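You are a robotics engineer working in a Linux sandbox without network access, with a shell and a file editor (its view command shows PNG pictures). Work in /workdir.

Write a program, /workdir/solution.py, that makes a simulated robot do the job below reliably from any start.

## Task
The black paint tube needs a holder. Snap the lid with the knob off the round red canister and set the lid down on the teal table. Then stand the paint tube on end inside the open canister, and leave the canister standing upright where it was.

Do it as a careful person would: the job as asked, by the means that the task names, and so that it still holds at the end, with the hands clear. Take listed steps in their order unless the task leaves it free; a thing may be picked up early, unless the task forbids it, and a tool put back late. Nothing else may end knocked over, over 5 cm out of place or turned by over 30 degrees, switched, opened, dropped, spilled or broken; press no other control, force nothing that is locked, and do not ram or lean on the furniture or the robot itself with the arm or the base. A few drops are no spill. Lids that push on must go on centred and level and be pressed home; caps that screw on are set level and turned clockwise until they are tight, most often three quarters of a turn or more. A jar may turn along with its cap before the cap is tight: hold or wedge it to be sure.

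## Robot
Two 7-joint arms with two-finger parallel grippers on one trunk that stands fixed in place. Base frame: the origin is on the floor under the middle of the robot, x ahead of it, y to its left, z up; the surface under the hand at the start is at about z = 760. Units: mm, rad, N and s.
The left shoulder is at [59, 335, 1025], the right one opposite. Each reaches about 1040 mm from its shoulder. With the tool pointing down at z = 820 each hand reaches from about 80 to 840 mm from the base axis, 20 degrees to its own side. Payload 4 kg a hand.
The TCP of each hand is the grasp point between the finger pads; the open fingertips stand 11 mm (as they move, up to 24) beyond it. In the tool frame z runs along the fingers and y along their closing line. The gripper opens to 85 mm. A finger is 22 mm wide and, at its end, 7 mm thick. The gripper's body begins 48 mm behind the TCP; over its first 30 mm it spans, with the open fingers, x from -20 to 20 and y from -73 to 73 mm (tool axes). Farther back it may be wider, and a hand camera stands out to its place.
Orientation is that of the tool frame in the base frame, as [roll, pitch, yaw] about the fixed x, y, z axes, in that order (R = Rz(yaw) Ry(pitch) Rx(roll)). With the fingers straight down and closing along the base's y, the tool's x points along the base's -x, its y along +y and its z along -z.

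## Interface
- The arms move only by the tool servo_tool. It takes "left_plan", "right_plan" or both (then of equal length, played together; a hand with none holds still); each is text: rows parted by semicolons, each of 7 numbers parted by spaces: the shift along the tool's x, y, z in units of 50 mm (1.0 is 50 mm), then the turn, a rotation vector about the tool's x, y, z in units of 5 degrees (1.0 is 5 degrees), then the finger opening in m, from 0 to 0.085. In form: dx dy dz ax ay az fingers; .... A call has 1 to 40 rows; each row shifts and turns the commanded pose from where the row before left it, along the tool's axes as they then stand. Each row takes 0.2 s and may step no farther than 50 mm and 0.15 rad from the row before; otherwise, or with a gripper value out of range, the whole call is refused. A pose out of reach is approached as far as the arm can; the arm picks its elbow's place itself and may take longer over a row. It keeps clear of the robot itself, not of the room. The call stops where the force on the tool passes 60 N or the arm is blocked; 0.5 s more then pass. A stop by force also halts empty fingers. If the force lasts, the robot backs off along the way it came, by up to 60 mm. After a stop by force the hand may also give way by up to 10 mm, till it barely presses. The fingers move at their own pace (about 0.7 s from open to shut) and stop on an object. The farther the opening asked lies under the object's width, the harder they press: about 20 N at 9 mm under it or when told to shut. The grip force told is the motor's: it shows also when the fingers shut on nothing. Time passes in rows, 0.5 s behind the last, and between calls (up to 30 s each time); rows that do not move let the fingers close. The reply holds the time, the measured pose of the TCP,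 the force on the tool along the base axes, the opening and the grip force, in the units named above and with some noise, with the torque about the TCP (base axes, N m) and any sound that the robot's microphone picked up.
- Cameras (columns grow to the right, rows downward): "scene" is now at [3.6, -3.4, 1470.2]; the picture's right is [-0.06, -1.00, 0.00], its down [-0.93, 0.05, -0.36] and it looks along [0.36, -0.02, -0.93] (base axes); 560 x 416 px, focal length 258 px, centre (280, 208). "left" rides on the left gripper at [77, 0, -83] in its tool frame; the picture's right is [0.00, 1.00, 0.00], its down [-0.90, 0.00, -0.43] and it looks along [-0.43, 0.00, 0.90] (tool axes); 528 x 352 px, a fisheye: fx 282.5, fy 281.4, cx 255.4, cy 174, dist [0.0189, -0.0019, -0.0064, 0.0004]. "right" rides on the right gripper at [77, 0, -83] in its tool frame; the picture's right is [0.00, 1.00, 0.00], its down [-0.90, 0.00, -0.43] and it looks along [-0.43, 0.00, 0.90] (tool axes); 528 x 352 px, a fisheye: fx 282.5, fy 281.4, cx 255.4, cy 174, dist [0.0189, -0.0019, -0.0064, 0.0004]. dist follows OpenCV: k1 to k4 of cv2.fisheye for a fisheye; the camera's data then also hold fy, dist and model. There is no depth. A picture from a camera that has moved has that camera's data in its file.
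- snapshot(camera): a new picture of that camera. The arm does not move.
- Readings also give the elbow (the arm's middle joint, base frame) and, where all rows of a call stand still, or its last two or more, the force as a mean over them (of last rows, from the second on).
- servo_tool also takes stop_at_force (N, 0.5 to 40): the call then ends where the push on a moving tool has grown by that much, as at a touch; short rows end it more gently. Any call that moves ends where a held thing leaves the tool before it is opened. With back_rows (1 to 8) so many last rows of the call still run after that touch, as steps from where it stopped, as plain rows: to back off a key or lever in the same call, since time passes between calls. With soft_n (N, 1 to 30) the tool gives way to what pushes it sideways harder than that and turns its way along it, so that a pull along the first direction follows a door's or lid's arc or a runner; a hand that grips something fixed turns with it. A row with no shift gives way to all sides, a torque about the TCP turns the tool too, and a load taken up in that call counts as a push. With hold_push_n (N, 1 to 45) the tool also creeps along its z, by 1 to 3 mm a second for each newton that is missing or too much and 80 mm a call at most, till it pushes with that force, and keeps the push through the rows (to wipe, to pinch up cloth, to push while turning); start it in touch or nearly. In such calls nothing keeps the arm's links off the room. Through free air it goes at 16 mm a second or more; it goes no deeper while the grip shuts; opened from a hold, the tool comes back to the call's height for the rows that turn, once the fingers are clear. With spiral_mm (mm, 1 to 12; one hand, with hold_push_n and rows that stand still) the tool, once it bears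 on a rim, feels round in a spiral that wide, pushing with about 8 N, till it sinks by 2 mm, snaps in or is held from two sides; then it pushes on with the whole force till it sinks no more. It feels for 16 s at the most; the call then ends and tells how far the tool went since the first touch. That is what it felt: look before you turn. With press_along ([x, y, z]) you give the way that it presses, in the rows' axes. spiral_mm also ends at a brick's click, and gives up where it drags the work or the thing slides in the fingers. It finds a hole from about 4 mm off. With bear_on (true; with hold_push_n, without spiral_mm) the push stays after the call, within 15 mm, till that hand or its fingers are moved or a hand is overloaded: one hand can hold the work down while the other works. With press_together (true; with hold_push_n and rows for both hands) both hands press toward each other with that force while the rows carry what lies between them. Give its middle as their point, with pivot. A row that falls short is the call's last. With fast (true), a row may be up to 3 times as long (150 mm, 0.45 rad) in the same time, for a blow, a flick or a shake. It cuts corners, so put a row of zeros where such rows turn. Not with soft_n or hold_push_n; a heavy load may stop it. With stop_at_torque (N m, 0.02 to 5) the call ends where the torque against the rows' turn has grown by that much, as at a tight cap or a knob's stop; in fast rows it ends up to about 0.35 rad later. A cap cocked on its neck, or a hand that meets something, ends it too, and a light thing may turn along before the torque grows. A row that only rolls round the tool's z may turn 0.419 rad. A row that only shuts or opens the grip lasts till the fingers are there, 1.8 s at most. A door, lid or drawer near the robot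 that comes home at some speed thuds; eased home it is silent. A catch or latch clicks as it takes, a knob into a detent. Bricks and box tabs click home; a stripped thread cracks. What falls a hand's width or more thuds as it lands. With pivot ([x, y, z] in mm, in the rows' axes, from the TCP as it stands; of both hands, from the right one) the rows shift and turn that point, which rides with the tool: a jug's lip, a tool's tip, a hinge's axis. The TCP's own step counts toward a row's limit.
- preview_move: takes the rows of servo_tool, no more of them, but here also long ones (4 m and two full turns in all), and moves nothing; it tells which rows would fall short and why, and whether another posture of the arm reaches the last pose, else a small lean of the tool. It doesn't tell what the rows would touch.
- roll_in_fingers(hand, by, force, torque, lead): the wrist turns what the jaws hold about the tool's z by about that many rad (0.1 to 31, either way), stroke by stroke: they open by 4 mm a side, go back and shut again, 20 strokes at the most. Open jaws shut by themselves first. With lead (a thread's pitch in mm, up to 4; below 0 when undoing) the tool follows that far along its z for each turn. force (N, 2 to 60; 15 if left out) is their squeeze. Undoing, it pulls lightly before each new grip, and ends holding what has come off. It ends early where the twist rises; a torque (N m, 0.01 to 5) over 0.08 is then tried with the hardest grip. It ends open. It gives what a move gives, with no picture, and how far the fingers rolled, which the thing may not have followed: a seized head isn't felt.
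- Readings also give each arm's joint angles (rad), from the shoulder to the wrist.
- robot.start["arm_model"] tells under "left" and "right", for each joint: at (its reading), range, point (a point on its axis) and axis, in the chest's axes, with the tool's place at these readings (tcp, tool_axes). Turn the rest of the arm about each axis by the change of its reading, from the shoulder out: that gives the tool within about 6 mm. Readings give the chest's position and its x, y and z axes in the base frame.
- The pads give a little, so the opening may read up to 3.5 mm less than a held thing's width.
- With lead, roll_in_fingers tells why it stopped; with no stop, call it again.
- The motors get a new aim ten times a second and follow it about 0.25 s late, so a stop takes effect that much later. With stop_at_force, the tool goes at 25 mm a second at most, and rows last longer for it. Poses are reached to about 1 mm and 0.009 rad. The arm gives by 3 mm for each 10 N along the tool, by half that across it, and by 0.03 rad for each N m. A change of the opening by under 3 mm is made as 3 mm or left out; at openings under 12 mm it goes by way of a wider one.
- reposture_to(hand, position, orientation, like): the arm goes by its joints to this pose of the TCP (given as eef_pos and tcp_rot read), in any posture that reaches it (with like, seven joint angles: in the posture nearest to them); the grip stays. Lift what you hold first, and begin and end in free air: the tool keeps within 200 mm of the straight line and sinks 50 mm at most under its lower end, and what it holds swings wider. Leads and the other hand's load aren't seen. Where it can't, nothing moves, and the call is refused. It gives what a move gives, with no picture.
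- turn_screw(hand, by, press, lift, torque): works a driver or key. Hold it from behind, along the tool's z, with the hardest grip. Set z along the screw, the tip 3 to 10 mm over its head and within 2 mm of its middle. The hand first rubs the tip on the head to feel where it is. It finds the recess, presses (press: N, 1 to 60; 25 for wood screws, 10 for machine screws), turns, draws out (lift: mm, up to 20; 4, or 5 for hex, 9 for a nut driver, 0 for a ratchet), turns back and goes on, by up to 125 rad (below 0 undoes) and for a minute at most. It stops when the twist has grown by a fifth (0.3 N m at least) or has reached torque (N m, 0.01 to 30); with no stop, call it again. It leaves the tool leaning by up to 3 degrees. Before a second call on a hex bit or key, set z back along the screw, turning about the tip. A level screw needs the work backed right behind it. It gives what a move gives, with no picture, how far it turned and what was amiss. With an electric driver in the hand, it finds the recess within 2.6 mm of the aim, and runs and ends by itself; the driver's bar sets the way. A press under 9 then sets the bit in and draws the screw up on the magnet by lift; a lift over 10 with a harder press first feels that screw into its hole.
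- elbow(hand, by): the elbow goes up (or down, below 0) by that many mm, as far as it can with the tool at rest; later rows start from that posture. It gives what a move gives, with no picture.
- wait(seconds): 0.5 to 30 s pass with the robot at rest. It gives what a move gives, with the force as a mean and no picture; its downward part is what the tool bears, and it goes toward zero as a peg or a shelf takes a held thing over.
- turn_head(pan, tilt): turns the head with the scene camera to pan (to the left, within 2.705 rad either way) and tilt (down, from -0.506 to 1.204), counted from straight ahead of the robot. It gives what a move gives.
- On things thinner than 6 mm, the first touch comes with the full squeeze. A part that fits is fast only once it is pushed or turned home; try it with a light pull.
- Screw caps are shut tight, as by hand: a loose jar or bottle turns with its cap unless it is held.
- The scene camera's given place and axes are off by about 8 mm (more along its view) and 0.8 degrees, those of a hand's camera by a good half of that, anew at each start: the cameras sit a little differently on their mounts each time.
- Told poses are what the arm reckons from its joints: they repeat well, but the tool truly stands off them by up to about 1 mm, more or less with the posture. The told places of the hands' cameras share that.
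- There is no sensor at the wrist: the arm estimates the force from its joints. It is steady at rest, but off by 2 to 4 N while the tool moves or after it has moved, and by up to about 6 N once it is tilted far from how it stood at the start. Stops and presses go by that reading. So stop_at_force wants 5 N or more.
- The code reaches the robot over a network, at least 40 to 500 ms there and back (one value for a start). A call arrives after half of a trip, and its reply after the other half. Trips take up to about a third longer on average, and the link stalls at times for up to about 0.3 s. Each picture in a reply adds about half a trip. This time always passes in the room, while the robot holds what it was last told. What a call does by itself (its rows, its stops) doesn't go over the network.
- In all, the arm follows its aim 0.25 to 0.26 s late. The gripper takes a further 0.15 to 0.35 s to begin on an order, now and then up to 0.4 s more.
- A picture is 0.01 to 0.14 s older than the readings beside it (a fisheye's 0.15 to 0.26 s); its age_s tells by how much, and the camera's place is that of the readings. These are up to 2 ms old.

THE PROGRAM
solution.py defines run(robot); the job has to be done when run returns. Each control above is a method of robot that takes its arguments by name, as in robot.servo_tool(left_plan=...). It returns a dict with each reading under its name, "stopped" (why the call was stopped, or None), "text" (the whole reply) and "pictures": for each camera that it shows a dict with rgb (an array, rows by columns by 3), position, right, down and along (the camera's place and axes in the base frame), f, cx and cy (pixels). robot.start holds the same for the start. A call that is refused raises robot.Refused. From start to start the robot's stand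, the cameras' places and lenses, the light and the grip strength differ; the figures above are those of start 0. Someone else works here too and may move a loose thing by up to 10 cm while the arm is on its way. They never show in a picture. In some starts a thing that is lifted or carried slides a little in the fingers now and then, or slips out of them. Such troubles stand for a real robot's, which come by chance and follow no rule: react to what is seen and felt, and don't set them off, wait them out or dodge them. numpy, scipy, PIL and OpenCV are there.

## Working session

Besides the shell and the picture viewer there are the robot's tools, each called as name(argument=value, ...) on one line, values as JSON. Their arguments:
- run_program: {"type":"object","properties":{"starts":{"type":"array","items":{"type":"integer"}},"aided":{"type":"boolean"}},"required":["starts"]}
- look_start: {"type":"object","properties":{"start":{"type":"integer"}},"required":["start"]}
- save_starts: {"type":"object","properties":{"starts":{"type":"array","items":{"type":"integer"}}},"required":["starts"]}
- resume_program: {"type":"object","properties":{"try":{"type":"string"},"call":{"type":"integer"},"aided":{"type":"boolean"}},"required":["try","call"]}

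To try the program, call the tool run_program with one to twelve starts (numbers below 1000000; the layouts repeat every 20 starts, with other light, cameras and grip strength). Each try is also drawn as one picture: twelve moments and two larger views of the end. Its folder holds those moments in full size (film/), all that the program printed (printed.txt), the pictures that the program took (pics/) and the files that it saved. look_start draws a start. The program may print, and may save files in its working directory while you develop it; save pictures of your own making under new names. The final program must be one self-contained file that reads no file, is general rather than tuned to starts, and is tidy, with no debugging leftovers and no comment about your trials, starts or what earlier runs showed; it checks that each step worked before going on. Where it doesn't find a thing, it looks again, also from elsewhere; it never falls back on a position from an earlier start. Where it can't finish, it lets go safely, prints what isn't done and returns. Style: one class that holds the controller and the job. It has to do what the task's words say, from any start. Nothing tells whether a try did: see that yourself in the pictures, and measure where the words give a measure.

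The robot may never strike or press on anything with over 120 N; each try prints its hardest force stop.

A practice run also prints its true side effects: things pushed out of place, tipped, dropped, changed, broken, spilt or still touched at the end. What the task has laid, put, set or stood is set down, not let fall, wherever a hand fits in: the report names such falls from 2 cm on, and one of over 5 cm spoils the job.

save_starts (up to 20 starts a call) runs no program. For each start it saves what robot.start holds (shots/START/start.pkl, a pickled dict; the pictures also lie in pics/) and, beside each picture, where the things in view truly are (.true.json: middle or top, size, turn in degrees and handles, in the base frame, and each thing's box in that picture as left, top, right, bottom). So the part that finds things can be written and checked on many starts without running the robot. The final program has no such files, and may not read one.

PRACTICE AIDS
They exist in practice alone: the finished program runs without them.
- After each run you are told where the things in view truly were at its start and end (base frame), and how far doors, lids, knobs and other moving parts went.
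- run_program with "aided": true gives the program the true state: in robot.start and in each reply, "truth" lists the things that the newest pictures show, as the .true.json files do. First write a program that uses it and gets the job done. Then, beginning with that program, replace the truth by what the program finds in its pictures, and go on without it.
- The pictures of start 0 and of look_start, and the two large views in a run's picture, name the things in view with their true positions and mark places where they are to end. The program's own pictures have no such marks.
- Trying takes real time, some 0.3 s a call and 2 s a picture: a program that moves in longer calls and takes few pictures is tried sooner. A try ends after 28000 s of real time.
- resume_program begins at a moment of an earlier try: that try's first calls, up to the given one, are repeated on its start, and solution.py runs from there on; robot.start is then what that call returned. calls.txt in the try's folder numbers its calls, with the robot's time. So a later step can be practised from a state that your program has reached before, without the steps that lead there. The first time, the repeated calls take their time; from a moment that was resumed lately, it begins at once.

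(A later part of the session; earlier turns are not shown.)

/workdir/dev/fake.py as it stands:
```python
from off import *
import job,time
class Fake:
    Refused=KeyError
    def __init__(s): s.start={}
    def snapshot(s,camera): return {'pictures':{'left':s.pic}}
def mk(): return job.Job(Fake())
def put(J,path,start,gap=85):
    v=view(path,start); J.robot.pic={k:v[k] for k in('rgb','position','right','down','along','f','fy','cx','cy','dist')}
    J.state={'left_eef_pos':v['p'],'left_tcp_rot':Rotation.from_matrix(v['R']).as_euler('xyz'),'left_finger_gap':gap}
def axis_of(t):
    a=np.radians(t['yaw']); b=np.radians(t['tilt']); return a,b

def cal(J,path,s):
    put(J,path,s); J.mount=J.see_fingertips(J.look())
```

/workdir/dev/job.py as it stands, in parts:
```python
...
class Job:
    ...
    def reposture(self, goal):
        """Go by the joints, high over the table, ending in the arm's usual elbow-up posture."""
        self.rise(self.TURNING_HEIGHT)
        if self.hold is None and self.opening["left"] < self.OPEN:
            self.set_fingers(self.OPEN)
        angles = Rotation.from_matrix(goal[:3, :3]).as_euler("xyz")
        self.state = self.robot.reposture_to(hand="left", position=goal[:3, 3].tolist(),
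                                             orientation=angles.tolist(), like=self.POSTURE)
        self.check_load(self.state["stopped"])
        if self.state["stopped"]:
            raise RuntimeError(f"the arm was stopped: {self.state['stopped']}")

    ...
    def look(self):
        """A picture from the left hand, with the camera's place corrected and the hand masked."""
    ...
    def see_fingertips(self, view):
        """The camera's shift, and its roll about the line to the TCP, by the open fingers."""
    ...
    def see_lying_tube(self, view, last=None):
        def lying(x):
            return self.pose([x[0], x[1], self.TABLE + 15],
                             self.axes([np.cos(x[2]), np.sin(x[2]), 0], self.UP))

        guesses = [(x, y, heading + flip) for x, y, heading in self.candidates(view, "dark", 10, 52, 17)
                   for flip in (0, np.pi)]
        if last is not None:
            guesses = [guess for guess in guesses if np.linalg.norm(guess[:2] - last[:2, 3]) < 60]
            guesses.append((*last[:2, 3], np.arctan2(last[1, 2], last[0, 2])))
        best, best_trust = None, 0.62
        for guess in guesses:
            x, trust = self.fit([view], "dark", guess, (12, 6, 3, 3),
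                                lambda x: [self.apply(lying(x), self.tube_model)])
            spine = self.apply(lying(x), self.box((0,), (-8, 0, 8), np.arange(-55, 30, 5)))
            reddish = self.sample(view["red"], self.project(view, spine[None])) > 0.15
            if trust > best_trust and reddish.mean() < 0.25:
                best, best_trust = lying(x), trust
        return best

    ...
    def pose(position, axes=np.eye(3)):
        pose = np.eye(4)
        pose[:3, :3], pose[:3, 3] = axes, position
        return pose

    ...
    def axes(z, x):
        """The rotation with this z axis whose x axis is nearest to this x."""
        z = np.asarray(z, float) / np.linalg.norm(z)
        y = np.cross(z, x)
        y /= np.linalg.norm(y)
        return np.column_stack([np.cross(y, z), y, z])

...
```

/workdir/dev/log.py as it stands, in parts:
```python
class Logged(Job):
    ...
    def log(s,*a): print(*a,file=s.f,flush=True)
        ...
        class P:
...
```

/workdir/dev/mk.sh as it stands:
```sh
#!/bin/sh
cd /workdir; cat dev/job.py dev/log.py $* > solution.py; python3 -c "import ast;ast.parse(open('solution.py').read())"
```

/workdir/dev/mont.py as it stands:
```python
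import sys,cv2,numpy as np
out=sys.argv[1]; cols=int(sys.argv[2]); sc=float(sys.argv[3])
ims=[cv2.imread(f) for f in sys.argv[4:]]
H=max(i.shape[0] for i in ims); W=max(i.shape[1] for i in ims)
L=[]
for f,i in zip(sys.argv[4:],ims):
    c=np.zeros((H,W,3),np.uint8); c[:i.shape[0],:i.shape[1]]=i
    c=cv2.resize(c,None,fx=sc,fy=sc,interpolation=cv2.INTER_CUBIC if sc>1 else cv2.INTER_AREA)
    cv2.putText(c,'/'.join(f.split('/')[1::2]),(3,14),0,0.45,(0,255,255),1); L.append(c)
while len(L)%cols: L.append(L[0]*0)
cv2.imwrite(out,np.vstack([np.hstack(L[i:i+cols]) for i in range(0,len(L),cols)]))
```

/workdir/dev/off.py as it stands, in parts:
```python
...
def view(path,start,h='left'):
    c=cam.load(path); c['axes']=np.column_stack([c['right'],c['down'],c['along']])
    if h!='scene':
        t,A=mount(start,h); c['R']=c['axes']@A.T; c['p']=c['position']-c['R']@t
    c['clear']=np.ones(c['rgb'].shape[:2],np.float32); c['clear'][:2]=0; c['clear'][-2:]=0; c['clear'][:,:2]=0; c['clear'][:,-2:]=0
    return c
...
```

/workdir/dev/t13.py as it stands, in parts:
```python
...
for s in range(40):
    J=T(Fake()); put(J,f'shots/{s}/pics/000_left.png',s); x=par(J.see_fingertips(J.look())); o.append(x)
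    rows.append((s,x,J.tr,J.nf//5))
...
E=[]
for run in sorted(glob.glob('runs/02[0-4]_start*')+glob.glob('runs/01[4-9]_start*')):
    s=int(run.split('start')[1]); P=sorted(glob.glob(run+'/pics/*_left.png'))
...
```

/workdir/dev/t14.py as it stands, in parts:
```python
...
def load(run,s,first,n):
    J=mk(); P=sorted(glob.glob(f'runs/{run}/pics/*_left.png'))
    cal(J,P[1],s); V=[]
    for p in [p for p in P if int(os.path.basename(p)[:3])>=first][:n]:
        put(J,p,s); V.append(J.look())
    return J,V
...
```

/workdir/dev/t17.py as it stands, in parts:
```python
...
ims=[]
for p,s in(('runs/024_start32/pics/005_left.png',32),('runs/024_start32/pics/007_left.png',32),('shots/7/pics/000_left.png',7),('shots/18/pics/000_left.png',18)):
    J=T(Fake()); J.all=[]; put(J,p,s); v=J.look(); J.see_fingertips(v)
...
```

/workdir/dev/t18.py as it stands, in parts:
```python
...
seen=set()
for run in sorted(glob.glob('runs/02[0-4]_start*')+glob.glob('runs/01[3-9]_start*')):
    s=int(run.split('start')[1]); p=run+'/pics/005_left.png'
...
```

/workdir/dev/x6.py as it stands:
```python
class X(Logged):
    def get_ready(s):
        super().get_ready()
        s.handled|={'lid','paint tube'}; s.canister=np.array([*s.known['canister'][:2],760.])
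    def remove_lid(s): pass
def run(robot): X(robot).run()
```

```bash
cd /workdir; grep -v -e look runs/034_start29/log.txt | sed -n 7,52p | tr -s ' ' | sed 's/array//g; s/\[ /[/g' | cut -c1-140; ls runs/034_start29/pics | grep left.png | head -12 | tr '\n' ' '; grep -c . runs/033_start30/calls.txt
```

```text
t=81.8 repo [350.1 100.3 1080.1] [0.0, 0.0, -1.0] gap 85.2 q [-0.2 0.3 -1.1 1.6 0.3 1.4 2.2] 
 TRUE stapler [420. 330. 776. 0. 110.]
t=84.8 repo [441.4 190.1 1009.9] [-0.24, -0.87, -0.44] gap 85.2 q [-0.9 1.1 -1.3 1.7 -0.1 1.1 1.7] 
 TRUE gift box [620. 350. 808. 0. 102.]
t=85.8 play [441.8 189.6 960.3] [-0.23, -0.87, -0.43] gap 85.2 q [-0.9 1.1 -1.2 1.7 -0.1 1.1 1.8] 
 see_standing_tube None
t=87.3 play [441.4 190.4 1010.1] [-0.23, -0.87, -0.44] gap 85.2 q [-0.9 1.1 -1.3 1.7 -0.1 1.1 1.7] 
t=90.2 repo [420.3 109.8 1080.2] [0.0, 0.0, -1.0] gap 85.2 q [-0.1 0.4 -1. 1.4 0.4 1.5 2.2] 
 see_canister [418.3 111.2 760. ]
t=91.7 repo [349.6 99.9 1080.1] [0.0, 0.0, -1.0] gap 85.2 q [-0.2 0.3 -1.1 1.6 0.3 1.4 2.2] 
 see_lying_tube (([376.8, -95.5, 775. ]), ([-22.1, 52.9, 0. ]), 112.7)
t=94.9 repo [377. -95.8 1079.6] [-0.0, 0.0, -1.0] gap 85.2 q [0.5 0.8 -1.1 1. 0.7 1.7 1.8] 
 see_lying_tube (([378.7, -96.1, 775. ]), ([-22.1, 52.9, 0. ]), 112.7)
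t=103.0 repo [389.5 -121.8 1010.1] [-0.0, 0.0, -1.0] gap 85.2 q [-1.7 -1. -1.7 1.1 -1. 1.8 0.8] 
t=104.0 play [388.8 -121.5 949.7] [-0.0, 0.0, -1.0] gap 85.2 q [-1.7 -1. -1.7 1.2 -1. 1.6 0.9] 
t=105.1 play [389.5 -121.2 868.1] [-0.0, -0.0, -1.0] gap 85.2 q [-1.7 -1.1 -1.8 1.3 -1.1 1.5 1. ] 
 see_lying_tube (([378.4, -95.6, 775. ]), ([-22.3, 52.8, 0. ]), 112.9)
t=107.1 play [389.9 -121.2 834. ] [0.0, 0.0, -1.0] gap 60.4 q [-1.7 -1.2 -1.8 1.4 -1.1 1.4 1. ] 
t=109.7 play [388.8 -120.5 788.9] [0.0, 0.0, -1.0] gap 60.4 q [-1.7 -1.2 -1.8 1.4 -1.2 1.4 1. ] 
 see_lying_tube None
LETGO
t=112.2 play [388.8 -119.7 970.7] [0.0, 0.0, -1.0] gap 60.4 q [-1.7 -1. -1.7 1.2 -1. 1.7 0.9] 
t=113.2 play [389. -120.5 1009.9] [0.0, 0.0, -1.0] gap 60.4 q [-1.7 -0.9 -1.7 1.1 -1. 1.8 0.8] 
t=115.0 play [388.9 -120.5 1009.6] [0.0, 0.0, -1.0] gap 85.2 q [-1.7 -1. -1.7 1.1 -1. 1.8 0.8] 
t=120.8 repo [439.5 191. 1010.5] [-0.23, -0.87, -0.44] gap 85.2 q [-0.9 1. -1.3 1.7 -0.2 1.1 1.8] 
t=121.8 play [439.7 191.1 959. ] [-0.23, -0.87, -0.43] gap 85.2 q [-0.9 1.1 -1.2 1.7 -0.1 1.1 1.8] 
 see_standing_tube None
t=123.3 play [439.8 191.5 1011.1] [-0.24, -0.87, -0.44] gap 85.2 q [-0.9 1. -1.3 1.7 -0.2 1.2 1.8] 
t=126.2 repo [418. 111. 1080.1] [0.0, 0.0, -1.0] gap 85.2 q [-0.1 0.4 -1. 1.4 0.4 1.5 2.2] 
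 see_canister [418.2 110.4 760. ]
t=127.6 repo [349.9 99.8 1080.3] [0.0, 0.0, -1.0] gap 85.2 q [-0.2 0.3 -1.1 1.6 0.3 1.4 2.2] 
 see_lying_tube (([377.2, -95.6, 775. ]), ([-22.1, 52.9, 0. ]), 112.7)
t=130.7 repo [377.1 -96. 1079.9] [-0.0, -0.0, -1.0] gap 85.2 q [0.5 0.8 -1.1 1. 0.7 1.7 1.8] 
 see_lying_tube (([378.6, -95.5, 775. ]), ([-22.1, 52.9, 0. ]), 112.7)
t=138.0 repo [389.5 -121. 1009.8] [0.0, -0.0, -1.0] gap 85.2 q [-1.7 -0.9 -1.7 1.1 -1. 1.8 0.8] 
t=139.8 play [389.1 -121. 949.7] [-0.01, -0.0, -1.0] gap 85.2 q [-1.7 -1. -1.7 1.2 -1. 1.6 0.9] 
t=141.7 play [390.2 -120.3 868.6] [0.0, 0.0, -1.0] gap 85.2 q [-1.7 -1.1 -1.8 1.3 -1.1 1.5 1. ] 
 see_lying_tube (([379.1, -95.3, 775. ]), ([-22.3, 52.8, 0. ]), 112.9)
t=143.7 play [389.1 -120.7 834. ] [0.0, 0.0, -1.0] gap 60.4 q [-1.7 -1.2 -1.8 1.4 -1.1 1.4 1. ] 
t=146.3 play [389.8 -119.8 788.7] [0.0, 0.0, -1.0] gap 60.4 q [-1.7 -1.2 -1.8 1.4 -1.2 1.4 1. ] 
 see_lying_tube (([379.3, -95.6, 775. ]), ([-22.3, 52.8, 0. ]), 112.9)
t=148.8 play [389.8 -120. 789.1] [0.0, 0.0, -1.0] gap 34.8 q [-1.7 -1.2 -1.8 1.4 -1.2 1.4 1. ] 
 TRUE paint tube [379. -95. 765. 165. -66.]
t=150.2 play [389.9 -120.9 819. ] [0.0, 0.0, -1.0] gap 34.8 q [-1.7 -1.2 -1.8 1.4 -1.1 1.4 1. ] 
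 TRUE paint tube [379. -96. 795. 165. -66.]
t=151.8 play [389.9 -120.4 1010.2] [0.0, 0.0, -1.0] gap 34.0 q [-1.7 -0.9 -1.7 1.1 -1. 1.8 0.8] 
057_left.png 060_left.png 064_left.png 066_left.png 069_left.png 074_left.png 078_left.png 085_left.png 088_left.png 091_left.png 093_left.png 098_left.png 184
```

```bash
cd /workdir; R=runs/034_start29/pics; python3 dev/mont.py v/a.png 2 1.2 $R/069_left.png $R/074_left.png $R/078_left.png runs/033_start30/pics/217_left.png; cat > dev/t19.py <<'E'
from fake import *
class T(job.Job):
    def fit(s,*a,**k):
        r=super().fit(*a,**k); s.all.append((round(r[1],2),r[0][:2].round().tolist())); return r
def go(run,s,n,last,gap):
    J=T(Fake()); J.all=[]; cal(J,sorted(glob.glob(f'runs/{run}/pics/*_left.png'))[1 if 'start30' in run else 0],s); put(J,f'runs/{run}/pics/{n}_left.png',s,gap); J.all=[]
    L=J.pose([*last[:2],775],J.axes([np.cos(np.radians(last[2])),np.sin(np.radians(last[2])),0],J.UP))
    r=J.see_lying_tube(J.look(),L); print(run,n,J.all)
go('034_start29',29,'074',(378.4,-95.6,113),85); go('034_start29',29,'078',(378.4,-95.6,113),60.4); go('033_start30',30,'217',(352.7,-161.5,25.7),60.4)
E
python3 dev/t19.py
```

```text
034_start29 074 [(np.float64(0.48), [369.0, -73.0]), (np.float64(0.36), [368.0, -71.0]), (np.float64(0.55), [387.0, -116.0]), (np.float64(0.42), [386.0, -114.0]), (np.float64(0.74), [378.0, -96.0])]
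034_start29 078 [(np.float64(0.58), [379.0, -96.0]), (np.float64(0.35), [380.0, -98.0]), (np.float64(0.33), [390.0, -123.0]), (np.float64(0.3), [417.0, -186.0]), (np.float64(0.29), [316.0, 54.0]), (np.float64(0.31), [356.0, -39.0]), (0.0, [334.0, -130.0]), (0.0, [331.0, -123.0]), (np.float64(0.58), [379.0, -96.0])]
033_start30 217 [(0.0, [312.0, -152.0]), (0.0, [312.0, -152.0]), (np.float64(0.1), [550.0, -94.0]), (np.float64(0.15), [414.0, -143.0]), (0.0, [336.0, -196.0]), (0.0, [336.0, -196.0]), (np.float64(0.68), [353.0, -161.0])]
```

View /workdir/v/a.png

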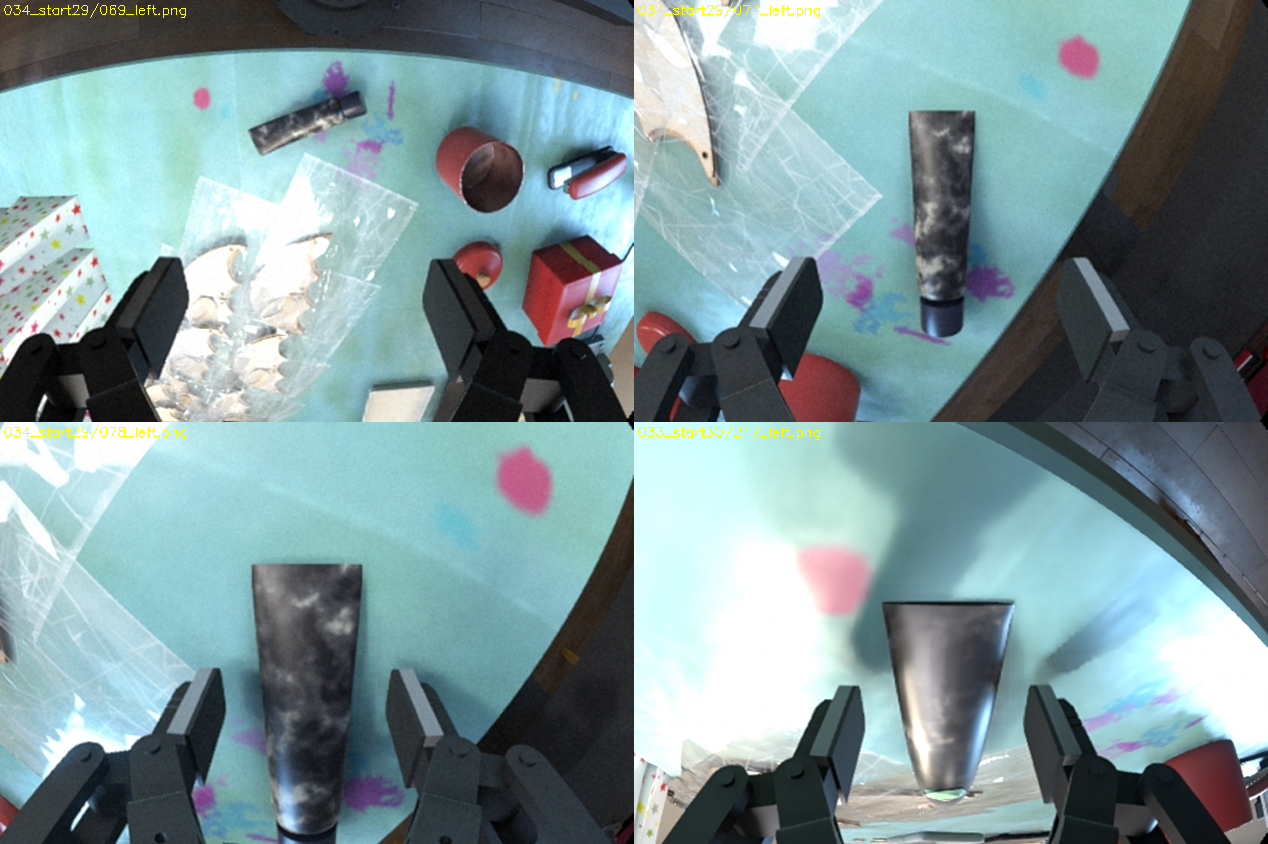

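```bash
cd /workdir; cat > dev/t20.py <<'E'
from fake import *
from multiprocessing import Pool
class T(job.Job):
    def fit(s,*a,**k):
        r=super().fit(*a,**k); s.all.append((r[1],r[0])); return r
def one(run):
    s=int(run.split('start')[1]); P=sorted(glob.glob(run+'/pics/*_left.png'))
    l=open(run+'/log.txt').read()
    if 'TRUE paint tube' not in l or len(P)<8 or not P[1].endswith('005_left.png'): return None
    c=np.array(l.split('TRUE paint tube [')[1].split(']')[0].split(),float)[:2]
    J=T(Fake()); J.all=[]
    for p in P[1:3]:
        put(J,p,s); m=J.see_fingertips(J.look())
        if m is not None: J.mount=m; break
    L=J.pose([*c,775],J.axes([np.cos(np.radians(-20)),np.sin(np.radians(-20)),0],J.UP)); out={}
    for p in P:
        v=view(p,s); h=v['p'][2]-760
        kind='grip' if h<35 and np.linalg.norm(v['p'][:2]-c)<50 else 'hover' if 100<h<115 and np.linalg.norm(v['p'][:2]-c)<50 else 'far' if np.linalg.norm(v['p']-[350,100,1080])<3 else None
        if kind is None or kind in out: continue
        put(J,p,s,60.4 if kind=='grip' else 85); J.all=[]; r=J.see_lying_tube(J.look(),None if kind=='far' else L)
        right=[t for t,x in J.all if np.hypot(*(x[:2]-c))<10 and np.cos(x[2]+.35)>.98]; wrong=[t for t,x in J.all if np.hypot(*(x[:2]-c))>40]; near=[t for t,x in J.all if np.hypot(*(x[:2]-c))<=40 and not(np.hypot(*(x[:2]-c))<10 and np.cos(x[2]+.35)>.98)]
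        out[kind]=(max(right+[0]),max(near+[0]),max(wrong+[0]))
    return s,out
runs={}
for run in sorted(glob.glob('runs/01[3-9]_start*')+glob.glob('runs/02[0-6]_start*')+glob.glob('runs/033_start*')):
    if os.path.exists(run+'/pics/005_left.png') and len(glob.glob(run+'/pics/*_left.png'))>9: runs.setdefault(int(run.split('start')[1]),run)
R=[r for r in Pool(2).map(one,list(runs.values())) if r]
for k in('far','hover','grip'):
    A=np.array([(s,*o[k]) for s,o in R if k in o]); print(k,len(A))
    for j,nm in((1,'right low'),(2,'near high'),(3,'wrong high')):
        i=np.argsort(A[:,j]*(1 if j==1 else -1))[:7]; print('  ',nm,[(int(A[q,0]),round(float(A[q,j]),2)) for q in i])
E
python3 dev/t20.py
```

```text
far 19
   right low [(19, 0.74), (37, 0.74), (34, 0.75), (22, 0.76), (38, 0.77), (27, 0.77), (24, 0.78)]
   near high [(35, 0.77), (30, 0.72), (39, 0.72), (26, 0.72), (18, 0.71), (36, 0.71), (13, 0.71)]
   wrong high [(32, 0.83), (21, 0.78), (29, 0.72), (13, 0.69), (27, 0.67), (37, 0.65), (18, 0.63)]
hover 10
   right low [(37, 0.88), (28, 0.93), (29, 0.93), (38, 0.93), (36, 0.94), (39, 0.96), (32, 0.97)]
   near high [(36, 0.68), (29, 0.64), (38, 0.64), (28, 0.63), (39, 0.62), (37, 0.62), (35, 0.59)]
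   wrong high [(30, 0.47), (32, 0.44), (34, 0.44), (29, 0.4), (39, 0.39), (35, 0.38), (36, 0.0)]
grip 15
   right low [(34, 0.84), (22, 0.86), (27, 0.87), (19, 0.87), (39, 0.9), (26, 0.9), (13, 0.91)]
   near high [(28, 0.69), (38, 0.65), (39, 0.65), (29, 0.63), (36, 0.61), (37, 0.56), (27, 0.54)]
   wrong high [(13, 0.44), (18, 0.37), (29, 0.37), (39, 0.19), (22, 0.0), (24, 0.0), (19, 0.0)]
```

```bash
cd /workdir; python3 - <<'E'
s=open('dev/job.py').read()
def rep(a,b,n=1):
    global s
    assert s.count(a)==n,(a,s.count(a)); s=s.replace(a,b)
rep("        best, best_trust = None, 0.62\n","        best, best_trust = None, 0.62 if last is None else 0.45\n")
rep('''        angles = Rotation.from_matrix(goal[:3, :3]).as_euler("xyz")
        self.state = self.robot.reposture_to(hand="left", position=goal[:3, 3].tolist(),
                                             orientation=angles.tolist(), like=self.POSTURE)
''','''        angles = Rotation.from_matrix(goal[:3, :3]).as_euler("xyz")
        yaw = (np.arctan2(-goal[1, 0], -goal[0, 0]) + 1.4) % (2 * np.pi) - 1.4
        posture = [*self.POSTURE[:6], float(np.clip(self.POSTURE[6] - yaw, -3, 3))]
        self.state = self.robot.reposture_to(hand="left", position=goal[:3, 3].tolist(),
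                                             orientation=angles.tolist(), like=posture)
''')
open('dev/job.py','w').write(s)
E
cat > dev/t21.py <<'E'
from fake import *
from multiprocessing import Pool
class T(job.Job):
    def fit(s,*a,**k):
        r=super().fit(*a,**k)
        if getattr(s,'skip',None) is not None and np.hypot(*(r[0][:2]-s.skip))<45: return r[0],0.0
        s.all.append(r); return r
def one(run):
    s=int(run.split('start')[1]); P=sorted(glob.glob(run+'/pics/*_left.png'))
    l=open(run+'/log.txt').read()
    if 'TRUE paint tube' not in l: return []
    c=np.array(l.split('TRUE paint tube [')[1].split(']')[0].split(),float)[:2]
    J=T(Fake()); J.all=[]; cal_=None
    put(J,f'shots/{s}/pics/000_left.png',s); m=J.see_fingertips(J.look())
    if m is not None: J.mount=m
    out=[]; done=[]
    for p in P[::-1]:
        v=view(p,s)
        if abs(v['p'][2]-1080)>3 or any(np.linalg.norm(v['p']-d)<20 for d in done): continue
        done.append(v['p']); put(J,p,s); J.all=[]; J.skip=c; r=J.see_lying_tube(J.look())
        if r is not None: out.append((round(float(max(t for x,t in J.all if np.hypot(*(x[:2]-r[:2,3]))<.01)),2),p,r[:2,3].round().tolist()))
    return out+[len(done)]
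runs={}
for run in ['runs/027_start35','runs/024_start34']+sorted(glob.glob('runs/01[4-9]_start*')+glob.glob('runs/02[0-3]_start*')+glob.glob('runs/033_start3[689]')):
    runs.setdefault(int(run.split('start')[1]),run)
R=sum(Pool(2).map(one,list(runs.values())),[]); print(sum(r for r in R if type(r) is int),'views')
for r in sorted(r for r in R if type(r) is not int)[::-1][:15]: print(r)
E
python3 dev/t21.py; sh dev/mk.sh dev/x6.py
```

```text
52 views
(0.65, 'runs/027_start35/pics/479_left.png', [363.0, 322.0])
(0.64, 'runs/014_start21/pics/086_left.png', [866.0, 291.0])
(0.62, 'runs/033_start36/pics/036_left.png', [314.0, 325.0])
```

resume_program(try="033_start29", call=40, aided=true)

```text
start 29: the program ran to its end; ended at 686 s after 303 calls; force stops 0; side effects: paint tube was dropped, not set down; picture: runs/035_start29/film.png
truly, at the start (base frame, mm): canister middle [420.0, 110.0, 800.0], turned 90.0 degrees; paint tube middle [379.0, -140.0, 775.0], turned 160.0 degrees; oval tin top [420.0, 110.0, 764.0], turned 90.0 degrees; box lid middle [620.0, 350.0, 857.0], turned 102.0 degrees; stapler arm middle [420.0, 331.0, 801.0], turned to -0.0 degrees (shut 0.0, open 9.0); craft kit in cellophane middle [604.0, -208.0, 768.0], turned 68.0 degrees; craft kit in cellophane middle [585.0, -81.0, 765.0], turned 66.0 degrees; gift box middle [620.0, 350.0, 808.0], turned 102.0 degrees; stapler middle [420.0, 330.0, 776.0], turned 110.0 degrees; lid middle [420.0, 110.0, 848.0], turned 90.0 degrees; disc sander plug middle [482.0, 600.0, 845.0], turned 90.0 degrees; paper gift bag middle [511.0, -514.0, 874.0]; paper gift bag middle [608.0, -507.0, 874.0]; craft kit in cellophane middle [727.0, -270.0, 773.0], turned 75.0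 degrees; craft kit in cellophane middle [741.0, -127.0, 771.0], turned 66.0 degrees; paper gift bag middle [687.0, -509.0, 874.0]
truly, at the end (base frame, mm): canister middle [420.0, 110.0, 800.0], turned 90.0 degrees; paint tube middle [372.0, -58.0, 765.0], turned 164.0 degrees; oval tin top [420.0, 110.0, 764.0], turned 90.0 degrees; craft kit in cellophane middle [585.0, -81.0, 765.0], turned 66.0 degrees; paper gift bag middle [511.0, -514.0, 874.0]; lid middle [592.0, 163.0, 782.0], turned 90.0 degrees; craft kit in cellophane middle [604.0, -208.0, 768.0], turned 68.0 degrees; paper gift bag middle [608.0, -507.0, 874.0]; paper gift bag middle [534.0, -648.0, 874.0]; stapler arm middle [420.0, 331.0, 801.0], turned to -0.0 degrees (shut 0.0, open 9.0); paper gift bag middle [608.0, -640.0, 874.0]
truly, parts that move: stapler arm turns from 0 (shut) to 9 (open) degrees: -0 at the start, -0 to -0 on the way, -0 at the end
Setback: the paint tube is not between the fingers
Setback: the paint tube is not between the fingers
Setback: what the hand held has slipped out
Setback: it found no way there; nothing moved
Setback: it found no way there; nothing moved
Setback: the paint tube could not be brought down in the canister
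Not done: standing the paint tube in the canister.
```

```bash
cd /workdir; grep -v -e look runs/035_start29/log.txt | tr -s ' ' | sed 's/array//g; s/\[ /[/g' > /tmp/l; grep -n -e LETGO -e 'left the' /tmp/l | cut -c1-60; grep -B3 LETGO /tmp/l | cut -c1-130 | head -40; sed -n '/hold/,$p' /tmp/l | head -24 | cut -c1-130
```

```text
55:LETGO
75:LETGO
117:t=230.3 play [399.7 53. 974.1] [-0.02, -0.88, -0.48] gap
119:LETGO
166:LETGO
215:LETGO
379:LETGO
t=147.2 play [356.8 -87.9 832.4] [0.41, -0.12, -0.91] gap 60.0 q [0.6 0.8 -0.9 1.9 1.4 0.9 1.2] 
t=149.8 play [356.7 -87.8 787.2] [0.4, -0.12, -0.91] gap 60.0 q [0.6 0.9 -0.8 1.9 1.5 0.9 1.1] 
 see_lying_tube (([416.3, -106.5, 775. ]), ([54.7, -17. , 0. ]), -17.2)
LETGO
--
t=176.0 play [348.4 -84.3 832.1] [0.4, -0.12, -0.91] gap 60.0 q [0.6 0.8 -0.9 1.9 1.4 0.9 1.1] 
t=178.4 play [348. -85.6 787.3] [0.4, -0.12, -0.91] gap 60.0 q [0.6 0.9 -0.8 2. 1.5 0.9 1. ] 
 see_lying_tube (([411.8, -104.6, 775. ]), ([54.7, -16.9, 0. ]), -17.2)
LETGO
--
 TRUE paint tube [399. 33. 975. 106. -110.]
t=230.3 play [399.7 53. 974.1] [-0.02, -0.88, -0.48] gap 0.0 q [-0.8 1. -1.3 2.1 -0.2 0.4 1.6] ['heard: thud', 'stopped in row 1 (
 TRUE paint tube [371. -61. 766. 163. -115.]
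LETGO
--
t=347.4 repo [418.5 321.9 1080. ] [0.0, 0.0, -1.0] gap 85.2 q [-1. 0.6 -1.7 1.6 0.6 1.6 2.5] 
 see_lying_tube (([830.9, 530. , 775. ]), ([-16.6, 54.8, 0. ]), 106.9)
t=347.4 repo [418.5 321.9 1080. ] [0.0, 0.0, -1.0] gap 85.2 q [-1. 0.6 -1.7 1.6 0.6 1.6 2.5] 
LETGO
--
t=485.0 repo [418.3 321.5 1080. ] [0.0, 0.0, -1.0] gap 85.2 q [-1. 0.6 -1.7 1.6 0.6 1.6 2.4] 
 see_lying_tube (([831.4, 530.5, 775. ]), ([-17.3, 54.6, 0. ]), 107.6)
t=485.0 repo [418.3 321.5 1080. ] [0.0, 0.0, -1.0] gap 85.2 q [-1. 0.6 -1.7 1.6 0.6 1.6 2.4] 
LETGO
--
t=674.8 repo [419.4 110.8 1080.2] [-0.0, 0.0, -1.0] gap 35.2 q [-0.1 0.4 -1. 1.4 0.4 1.5 2.2] 
 TRUE paint tube [439. 111. 1042. 160. 179.]
 see_canister [419.7 111. 760. ]
LETGO
 hold [403.6 43.5 938.3] lean [-0.6 -2.9 57.2] 
t=219.2 play [417.5 121.7 968.3] [-0.11, -0.91, -0.4] gap 34.4 q [-0.9 1.1 -1.3 2. -0.2 0.7 1.7] 
 TRUE paint tube [414. 100. 935. 102. -110.]
 TRUE paint tube [414. 101. 935. 102. -111.]
 hold [416.4 108.2 934.8] lean [1.8 3.6 57.2] 
 below False 235 [-0.082, -0.062, -0.008]
t=220.4 play [417.1 121.3 1010.2] [-0.11, -0.91, -0.4] gap 34.0 q [-0.9 1. -1.4 2. -0.2 0.8 1.7] 
 TRUE paint tube [414. 100. 977. 102. -113.]
t=224.2 repo [418.3 111.1 1080.1] [0.0, 0.0, -1.0] gap 34.0 q [-0.1 0.4 -1. 1.4 0.4 1.5 2.2] 
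 TRUE paint tube [440. 112. 1046. 160. 177.]
 see_canister [419.8 111. 760. ]
t=229.2 repo [400.3 52.5 1010. ] [-0.02, -0.88, -0.47] gap 33.6 q [-0.8 0.9 -1.4 2.1 -0.3 0.5 1.6] 
 TRUE paint tube [399. 33. 975. 106. -110.]
t=230.3 play [399.7 53. 974.1] [-0.02, -0.88, -0.48] gap 0.0 q [-0.8 1. -1.3 2.1 -0.2 0.4 1.6] ['heard: thud', 'stopped in row 1 (
 TRUE paint tube [371. -61. 766. 163. -115.]
LETGO
t=232.8 play [441. 190.4 959.8] [-0.23, -0.87, -0.43] gap 85.2 q [-0.9 1.2 -1.2 1.7 -0.1 1.1 1.8] 
 TRUE paint tube [370. -60. 765. 165. -112.]
 see_standing_tube None
t=234.3 play [440.7 191.2 1010.1] [-0.23, -0.87, -0.44] gap 85.2 q [-1. 1.1 -1.3 1.7 -0.1 1.1 1.7] 
t=237.2 repo [420.3 111.1 1080.3] [0.0, 0.0, -1.0] gap 85.2 q [-0.1 0.4 -1. 1.4 0.4 1.5 2.2] 
 see_canister [418. 112.1 760. ]
t=238.7 repo [349.9 99.8 1079.9] [0.0, 0.0, -1.0] gap 85.2 q [-0.2 0.3 -1.1 1.6 0.3 1.4 2.2] 
 see_lying_tube (([360.7, -56.3, 775. ]), ([13.5, 55.7, 0. ]), 76.4)
```

```bash
cd /workdir; sed -n '33,52p;128,165p' /tmp/l | grep -v -e 'play' | sed 's/ q \[.*//' | cut -c1-110; grep -n snapshot runs/035_start29/calls.txt | awk '$2>136 && $2<152 || $2>238 && $2<300' | tr '\n' ';' | sed 's/ s snapshot//g'
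```

```text
t=122.0 repo [352.7 -87.4 1010. ] [0.0, 0.0, -1.0] gap 34.8
 TRUE paint tube [379. -95. 987. 165. 164.]
 TRUE paint tube [379. -95. 926. 165. 163.]
 TRUE paint tube [379. -95. 799. 165. 163.]
 TRUE paint tube [379. -96. 766. 165. 163.]
 TRUE paint tube [380. -95. 766. 165. 163.]
t=138.0 repo [350. 100.4 1079.5] [0.0, 0.0, -1.0] gap 85.2
 see_lying_tube (([378.2, -91.9, 775. ]), ([54.8, -16.8, 0. ]), -17.0)
t=141.2 repo [378.7 -92. 1080.3] [0.0, 0.0, -1.0] gap 85.2
 see_lying_tube (([377.8, -93.3, 775. ]), ([54.9, -16.5, 0. ]), -16.7)
 see_lying_tube (([388.6, -97.6, 775. ]), ([54.8, -16.6, 0. ]), -16.9)
t=241.6 repo [360.2 -56.3 1079.8] [-0.0, 0.0, -1.0] gap 85.2
 see_lying_tube (([418.9, 321.4, 775. ]), ([14.7, -55.4, 0. ]), -75.1)
t=251.4 repo [410.1 353. 1010.3] [0.11, -0.41, -0.91] gap 85.2
 see_lying_tube None
t=264.9 repo [418.6 321.1 1079.9] [-0.0, -0.0, -1.0] gap 85.2
 see_lying_tube (([362.1, -51.9, 775. ]), ([13.3, 55.7, 0. ]), 76.6)
t=272.6 repo [356.3 -78.8 1010.2] [-0.0, -0.0, -1.0] gap 85.2
 see_lying_tube None
t=281.9 repo [362.3 -51.9 1080. ] [0.0, -0.0, -1.0] gap 85.2
 see_lying_tube (([418.2, 321.6, 775. ]), ([14.5, -55.4, 0. ]), -75.4)
t=292.2 repo [409.7 353.3 1010.4] [0.11, -0.41, -0.91] gap 85.2
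 see_lying_tube None
t=305.8 repo [418.3 321.9 1080.3] [0.0, -0.0, -1.0] gap 85.2
 see_lying_tube (([362. , -51.1, 775. ]), ([13.6, 55.7, 0. ]), 76.3)
t=313.3 repo [355.3 -78.1 1010.5] [0.0, -0.0, -1.0] gap 85.2
 see_lying_tube None
t=324.1 repo [362.4 -51. 1079.5] [0.0, -0.0, -1.0] gap 85.2
 see_lying_tube (([418.4, 321.9, 775. ]), ([14.4, -55.4, 0. ]), -75.4)
t=334.1 repo [409.5 353.3 1010.4] [0.11, -0.41, -0.9] gap 85.2
 see_lying_tube None
t=347.4 repo [418.5 321.9 1080. ] [0.0, 0.0, -1.0] gap 85.2
 see_lying_tube (([830.9, 530. , 775. ]), ([-16.6, 54.8, 0. ]), 106.9)
t=347.4 repo [418.5 321.9 1080. ] [0.0, 0.0, -1.0] gap 85.2
75:75 138.1;77:77 141.3;80:80 145.2;83:83 149.9;142:142 238.8;144:144 241.7;148:148 253.9;151:151 265.0;155:155 274.9;158:158 282.1;162:162 294.7;
```

```bash
cd /workdir; ls runs/035_start29/pics | grep left.png | sed -n '8,12p;24,34p' | tr '\n' ' '; R=runs/035_start29/pics; python3 dev/mont.py v/a.png 3 0.9 $R/120_left.png $R/123_left.png $R/184_left.png $R/188_left.png $R/191_left.png $R/195_left.png
```

```text
096_left.png 098_left.png 101_left.png 105_left.png 112_left.png 155_left.png 157_left.png 160_left.png 166_left.png 169_left.png 171_left.png 174_left.png 178_left.png 182_left.png 187_left.png 190_left.png [ WARN:0@0.022] global loadsave.cpp:275 findDecoder imread_('runs/035_start29/pics/184_left.png'): can't open/read file: check file path/integrity
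[ WARN:0@0.022] global loadsave.cpp:275 findDecoder imread_('runs/035_start29/pics/188_left.png'): can't open/read file: check file path/integrity
[ WARN:0@0.022] global loadsave.cpp:275 findDecoder imread_('runs/035_start29/pics/191_left.png'): can't open/read file: check file path/integrity
Traceback (most recent call last):
  File "/workdir/dev/mont.py", line 4, in <module>
    H=max(i.shape[0] for i in ims); W=max(i.shape[1] for i in ims)
  File "/workdir/dev/mont.py", line 4, in <genexpr>
    H=max(i.shape[0] for i in ims); W=max(i.shape[1] for i in ims)
          ^^^^^^^
AttributeError: 'NoneType' object has no attribute 'shape'
```

View /workdir/v/a.png

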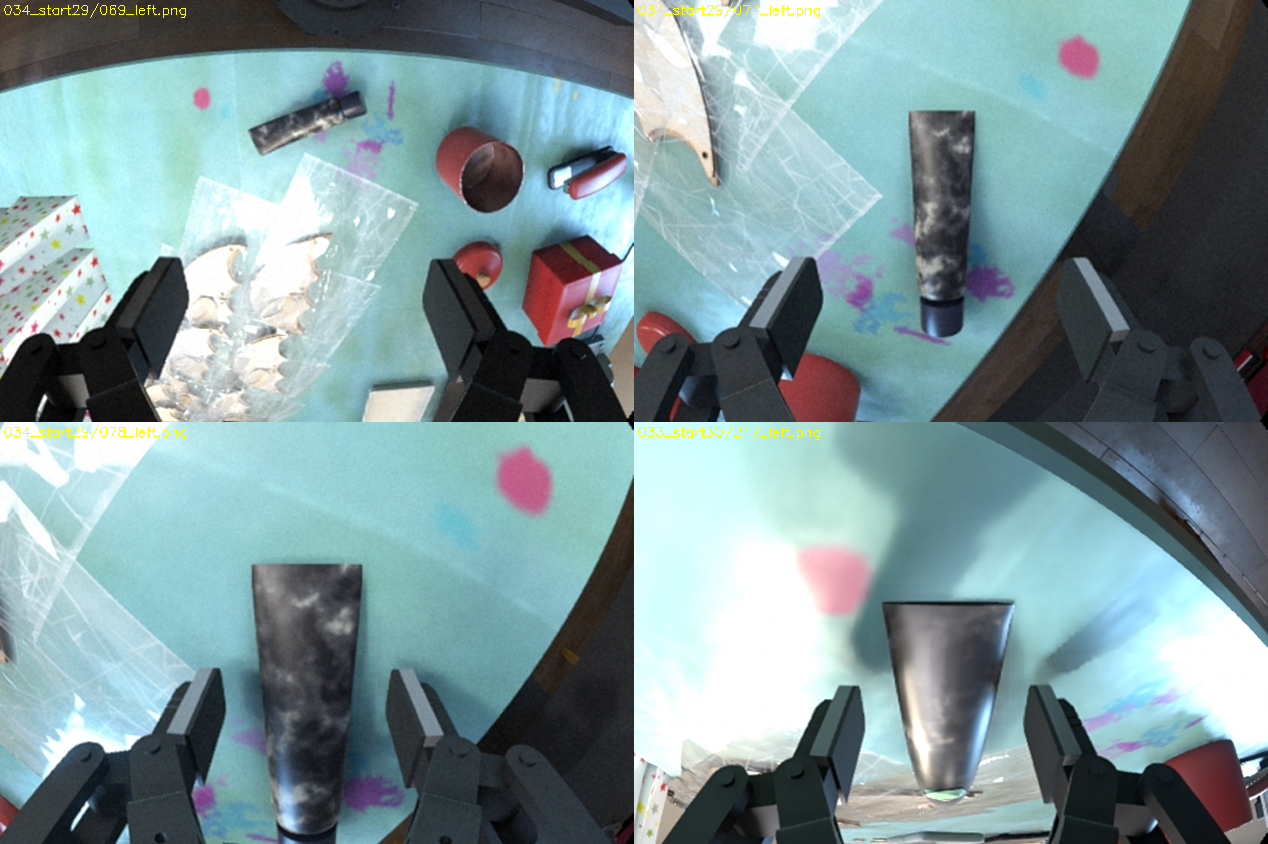

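```bash
cd /workdir; R=runs/035_start29/pics; ls $R | grep left.png | sed -n '12,14p;35,37p' | tr '\n' ' '; python3 dev/mont.py v/a.png 3 0.9 $R/120_left.png $R/123_left.png $R/182_left.png $R/190_left.png $R/195_left.png $R/160_left.png
```

```text
112_left.png 115_left.png 117_left.png 195_left.png 198_left.png 203_left.png 
```

View /workdir/v/a.png

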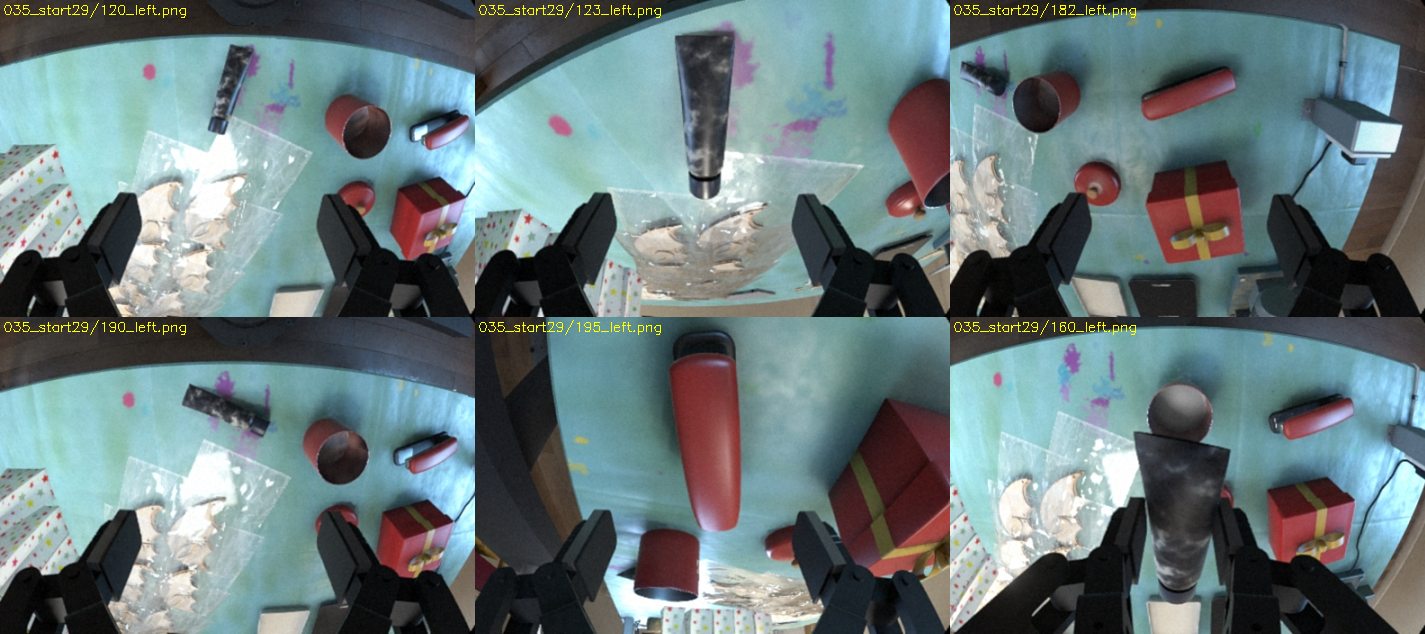

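```bash
cd /workdir; cat > dev/x7.py <<'E'
class X(Logged):
    def get_ready(s):
        super().get_ready()
        s.handled|={'lid'}; s.canister=np.array([*s.known['canister'][:2],760.])
    def remove_lid(s): pass
    def see_lying_tube(s,view,last=None):
        x,y,z,t,a=s.known['paint tube']; a=np.radians(a+180)
        return s.pose([x,y,775],s.axes([np.cos(a),np.sin(a),0],s.UP))
    def measure_hold(s): return s.look()
    def canister_is_below(s,v): return True
    ATTEMPTS=2
def run(robot): X(robot).run()
E
sh dev/mk.sh dev/x7.py
```

```text
(no output)
```

resume_program(try="033_start29", call=40, aided=true)

```text
start 29: the program ran to its end; ended at 172 s after 66 calls; force stops 0; side effects: none; picture: runs/036_start29/film.png
truly, at the start (base frame, mm): canister middle [420.0, 110.0, 800.0], turned 90.0 degrees; paint tube middle [379.0, -140.0, 775.0], turned 160.0 degrees; oval tin top [420.0, 110.0, 764.0], turned 90.0 degrees; box lid middle [620.0, 350.0, 857.0], turned 102.0 degrees; stapler arm middle [420.0, 331.0, 801.0], turned to -0.0 degrees (shut 0.0, open 9.0); craft kit in cellophane middle [604.0, -208.0, 768.0], turned 68.0 degrees; craft kit in cellophane middle [585.0, -81.0, 765.0], turned 66.0 degrees; gift box middle [620.0, 350.0, 808.0], turned 102.0 degrees; stapler middle [420.0, 330.0, 776.0], turned 110.0 degrees; lid middle [420.0, 110.0, 848.0], turned 90.0 degrees; disc sander plug middle [482.0, 600.0, 845.0], turned 90.0 degrees; paper gift bag middle [511.0, -514.0, 874.0]; paper gift bag middle [608.0, -507.0, 874.0]; craft kit in cellophane middle [727.0, -270.0, 773.0], turned 75.0 degrees; craft kit in cellophane middle [741.0, -127.0, 771.0], turned 66.0 degrees; paper gift bag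 middle [687.0, -509.0, 874.0]
truly, at the end (base frame, mm): canister middle [420.0, 111.0, 800.0], turned 90.0 degrees; paint tube middle [420.0, 121.0, 833.0], turned 86.0 degrees; oval tin top [420.0, 111.0, 764.0], turned 90.0 degrees; stapler arm middle [420.0, 331.0, 801.0], turned to -0.0 degrees (shut 0.0, open 9.0); lid middle [592.0, 163.0, 782.0], turned 90.0 degrees; stapler middle [420.0, 330.0, 776.0], turned 110.0 degrees; box lid middle [620.0, 350.0, 857.0], turned 102.0 degrees; gift box middle [620.0, 350.0, 808.0], turned 102.0 degrees; paper gift bag middle [511.0, -514.0, 874.0]; paper gift bag middle [608.0, -507.0, 874.0]; craft kit in cellophane middle [585.0, -81.0, 765.0], turned 66.0 degrees; paper gift bag middle [534.0, -648.0, 874.0]; disc sander plug middle [482.0, 600.0, 845.0], turned 90.0 degrees; paper gift bag middle [608.0, -640.0, 874.0]
truly, parts that move: stapler arm turns from 0 (shut) to 9 (open) degrees: -0 at the start, -0 to -0 on the way, -0 at the end
Setback: what the hand held has slipped out
Setback: the paint tube is not seen standing in the canister
Not done: standing the paint tube in the canister.
```

```bash
cd /workdir; grep -v -e look runs/036_start29/log.txt | tr -s ' ' | sed 's/array//g; s/\[ /[/g; s/ q \[[^]]*\]//' > /tmp/l; grep -B9 -A1 -m1 LETGO /tmp/l | cut -c1-130; echo; grep -B16 -m1 see_standing /tmp/l | head -0; tail -32 /tmp/l | head -22 | cut -c1-130; python3 - <<'E'
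import glob,json
for f in sorted(glob.glob('/workdir/shots/29/pics/*.true.json'))[:3]:
    for t in json.load(open(f)) if isinstance(json.load(open(f)),list) else json.load(open(f)).get('things',[]):
        if t['name']=='paint tube': print(t); break
E
```

```text
 TRUE paint tube [379. -97. 985. 164. -68.]
t=112.8 repo [352.2 -88.1 1010.3] [-0.01, -0.0, -1.0] gap 34.0 
 TRUE paint tube [379. -96. 986. 164. 163.]
t=113.8 play [350.9 -88.6 949.1] [-0.01, -0.0, -1.0] gap 34.0 
 TRUE paint tube [377. -97. 924. 164. 162.]
t=115.4 play [351.9 -87.7 823.9] [-0.01, -0.0, -1.0] gap 34.0 
 TRUE paint tube [378. -96. 799. 164. 162.]
t=116.6 play [352.9 -88. 812.6] [-0.01, -0.0, -1.0] gap 0.0 ['stopped in row 5 (left hand): the held thing left the tool; the comm
 TRUE paint tube [377. -100. 765. 165. 163.]
LETGO
t=119.1 play [352.8 -87.5 970.6] [-0.01, -0.0, -1.0] gap 0.0 

 TRUE paint tube [377. -100. 766. 165. 163.]
t=146.6 play [345.8 -90. 817.8] [0.4, -0.13, -0.91] gap 35.5 
 TRUE paint tube [377. -100. 796. 165. 163.]
t=148.4 play [345.3 -91.3 1010.6] [0.4, -0.13, -0.91] gap 35.5 
 TRUE paint tube [377. -101. 988. 165. 163.]
t=153.4 repo [402.6 54.3 1009.9] [-0.23, -0.87, -0.43] gap 35.5 
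 TRUE paint tube [397. 33. 976. 106. -103.]
t=154.2 play [403.1 53.8 973. ] [-0.22, -0.87, -0.43] gap 35.5 
 TRUE paint tube [398. 32. 940. 106. -105.]
 TRUE paint tube [397. 32. 939. 106. -104.]
t=155.5 play [420.3 121.9 967. ] [-0.23, -0.87, -0.44] gap 35.5 
 TRUE paint tube [415. 101. 934. 106. -103.]
t=156.5 play [421.7 122.2 967.5] [-0.22, -0.87, -0.43] gap 35.5 
 TRUE paint tube [416. 101. 934. 106. -105.]
t=160.7 play [420. 122.4 881. ] [-0.23, -0.87, -0.44] gap 35.2 
 TRUE paint tube [415. 103. 847. 105. -101.]
 TRUE paint tube [416. 103. 847. 105. -102.]
t=161.7 play [421.2 122.3 876.2] [-0.23, -0.87, -0.43] gap 35.2 
 TRUE paint tube [417. 103. 843. 105. -102.]
t=163.8 play [421.6 122.1 867.6] [-0.23, -0.87, -0.43] gap 35.2 ['stopped in row 7 (left hand): the force on the tool changed by a
 TRUE paint tube [417. 102. 834. 105. -102.]
 TRUE paint tube [417. 103. 834. 105. -102.]
{'name': 'paint tube', 'centre': [379.0, -140.0, 775.0], 'size': [139.0, 37.0, 32.0], 'yaw': 160.0, 'tilt': 1, 'foot_top_z': [758.0, 793.0], 'box': [-26, 14, 11, 102]}
{'name': 'paint tube', 'centre': [379.0, -140.0, 775.0], 'size': [139.0, 37.0, 32.0], 'yaw': 160.0, 'tilt': 1, 'foot_top_z': [758.0, 793.0], 'box': [263, -42, 338, 68]}
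{'name': 'paint tube', 'centre': [379.0, -140.0, 775.0], 'size': [139.0, 37.0, 32.0], 'yaw': 160.0, 'tilt': 1, 'foot_top_z': [758.0, 793.0], 'box': [286, 197, 300, 236]}
```

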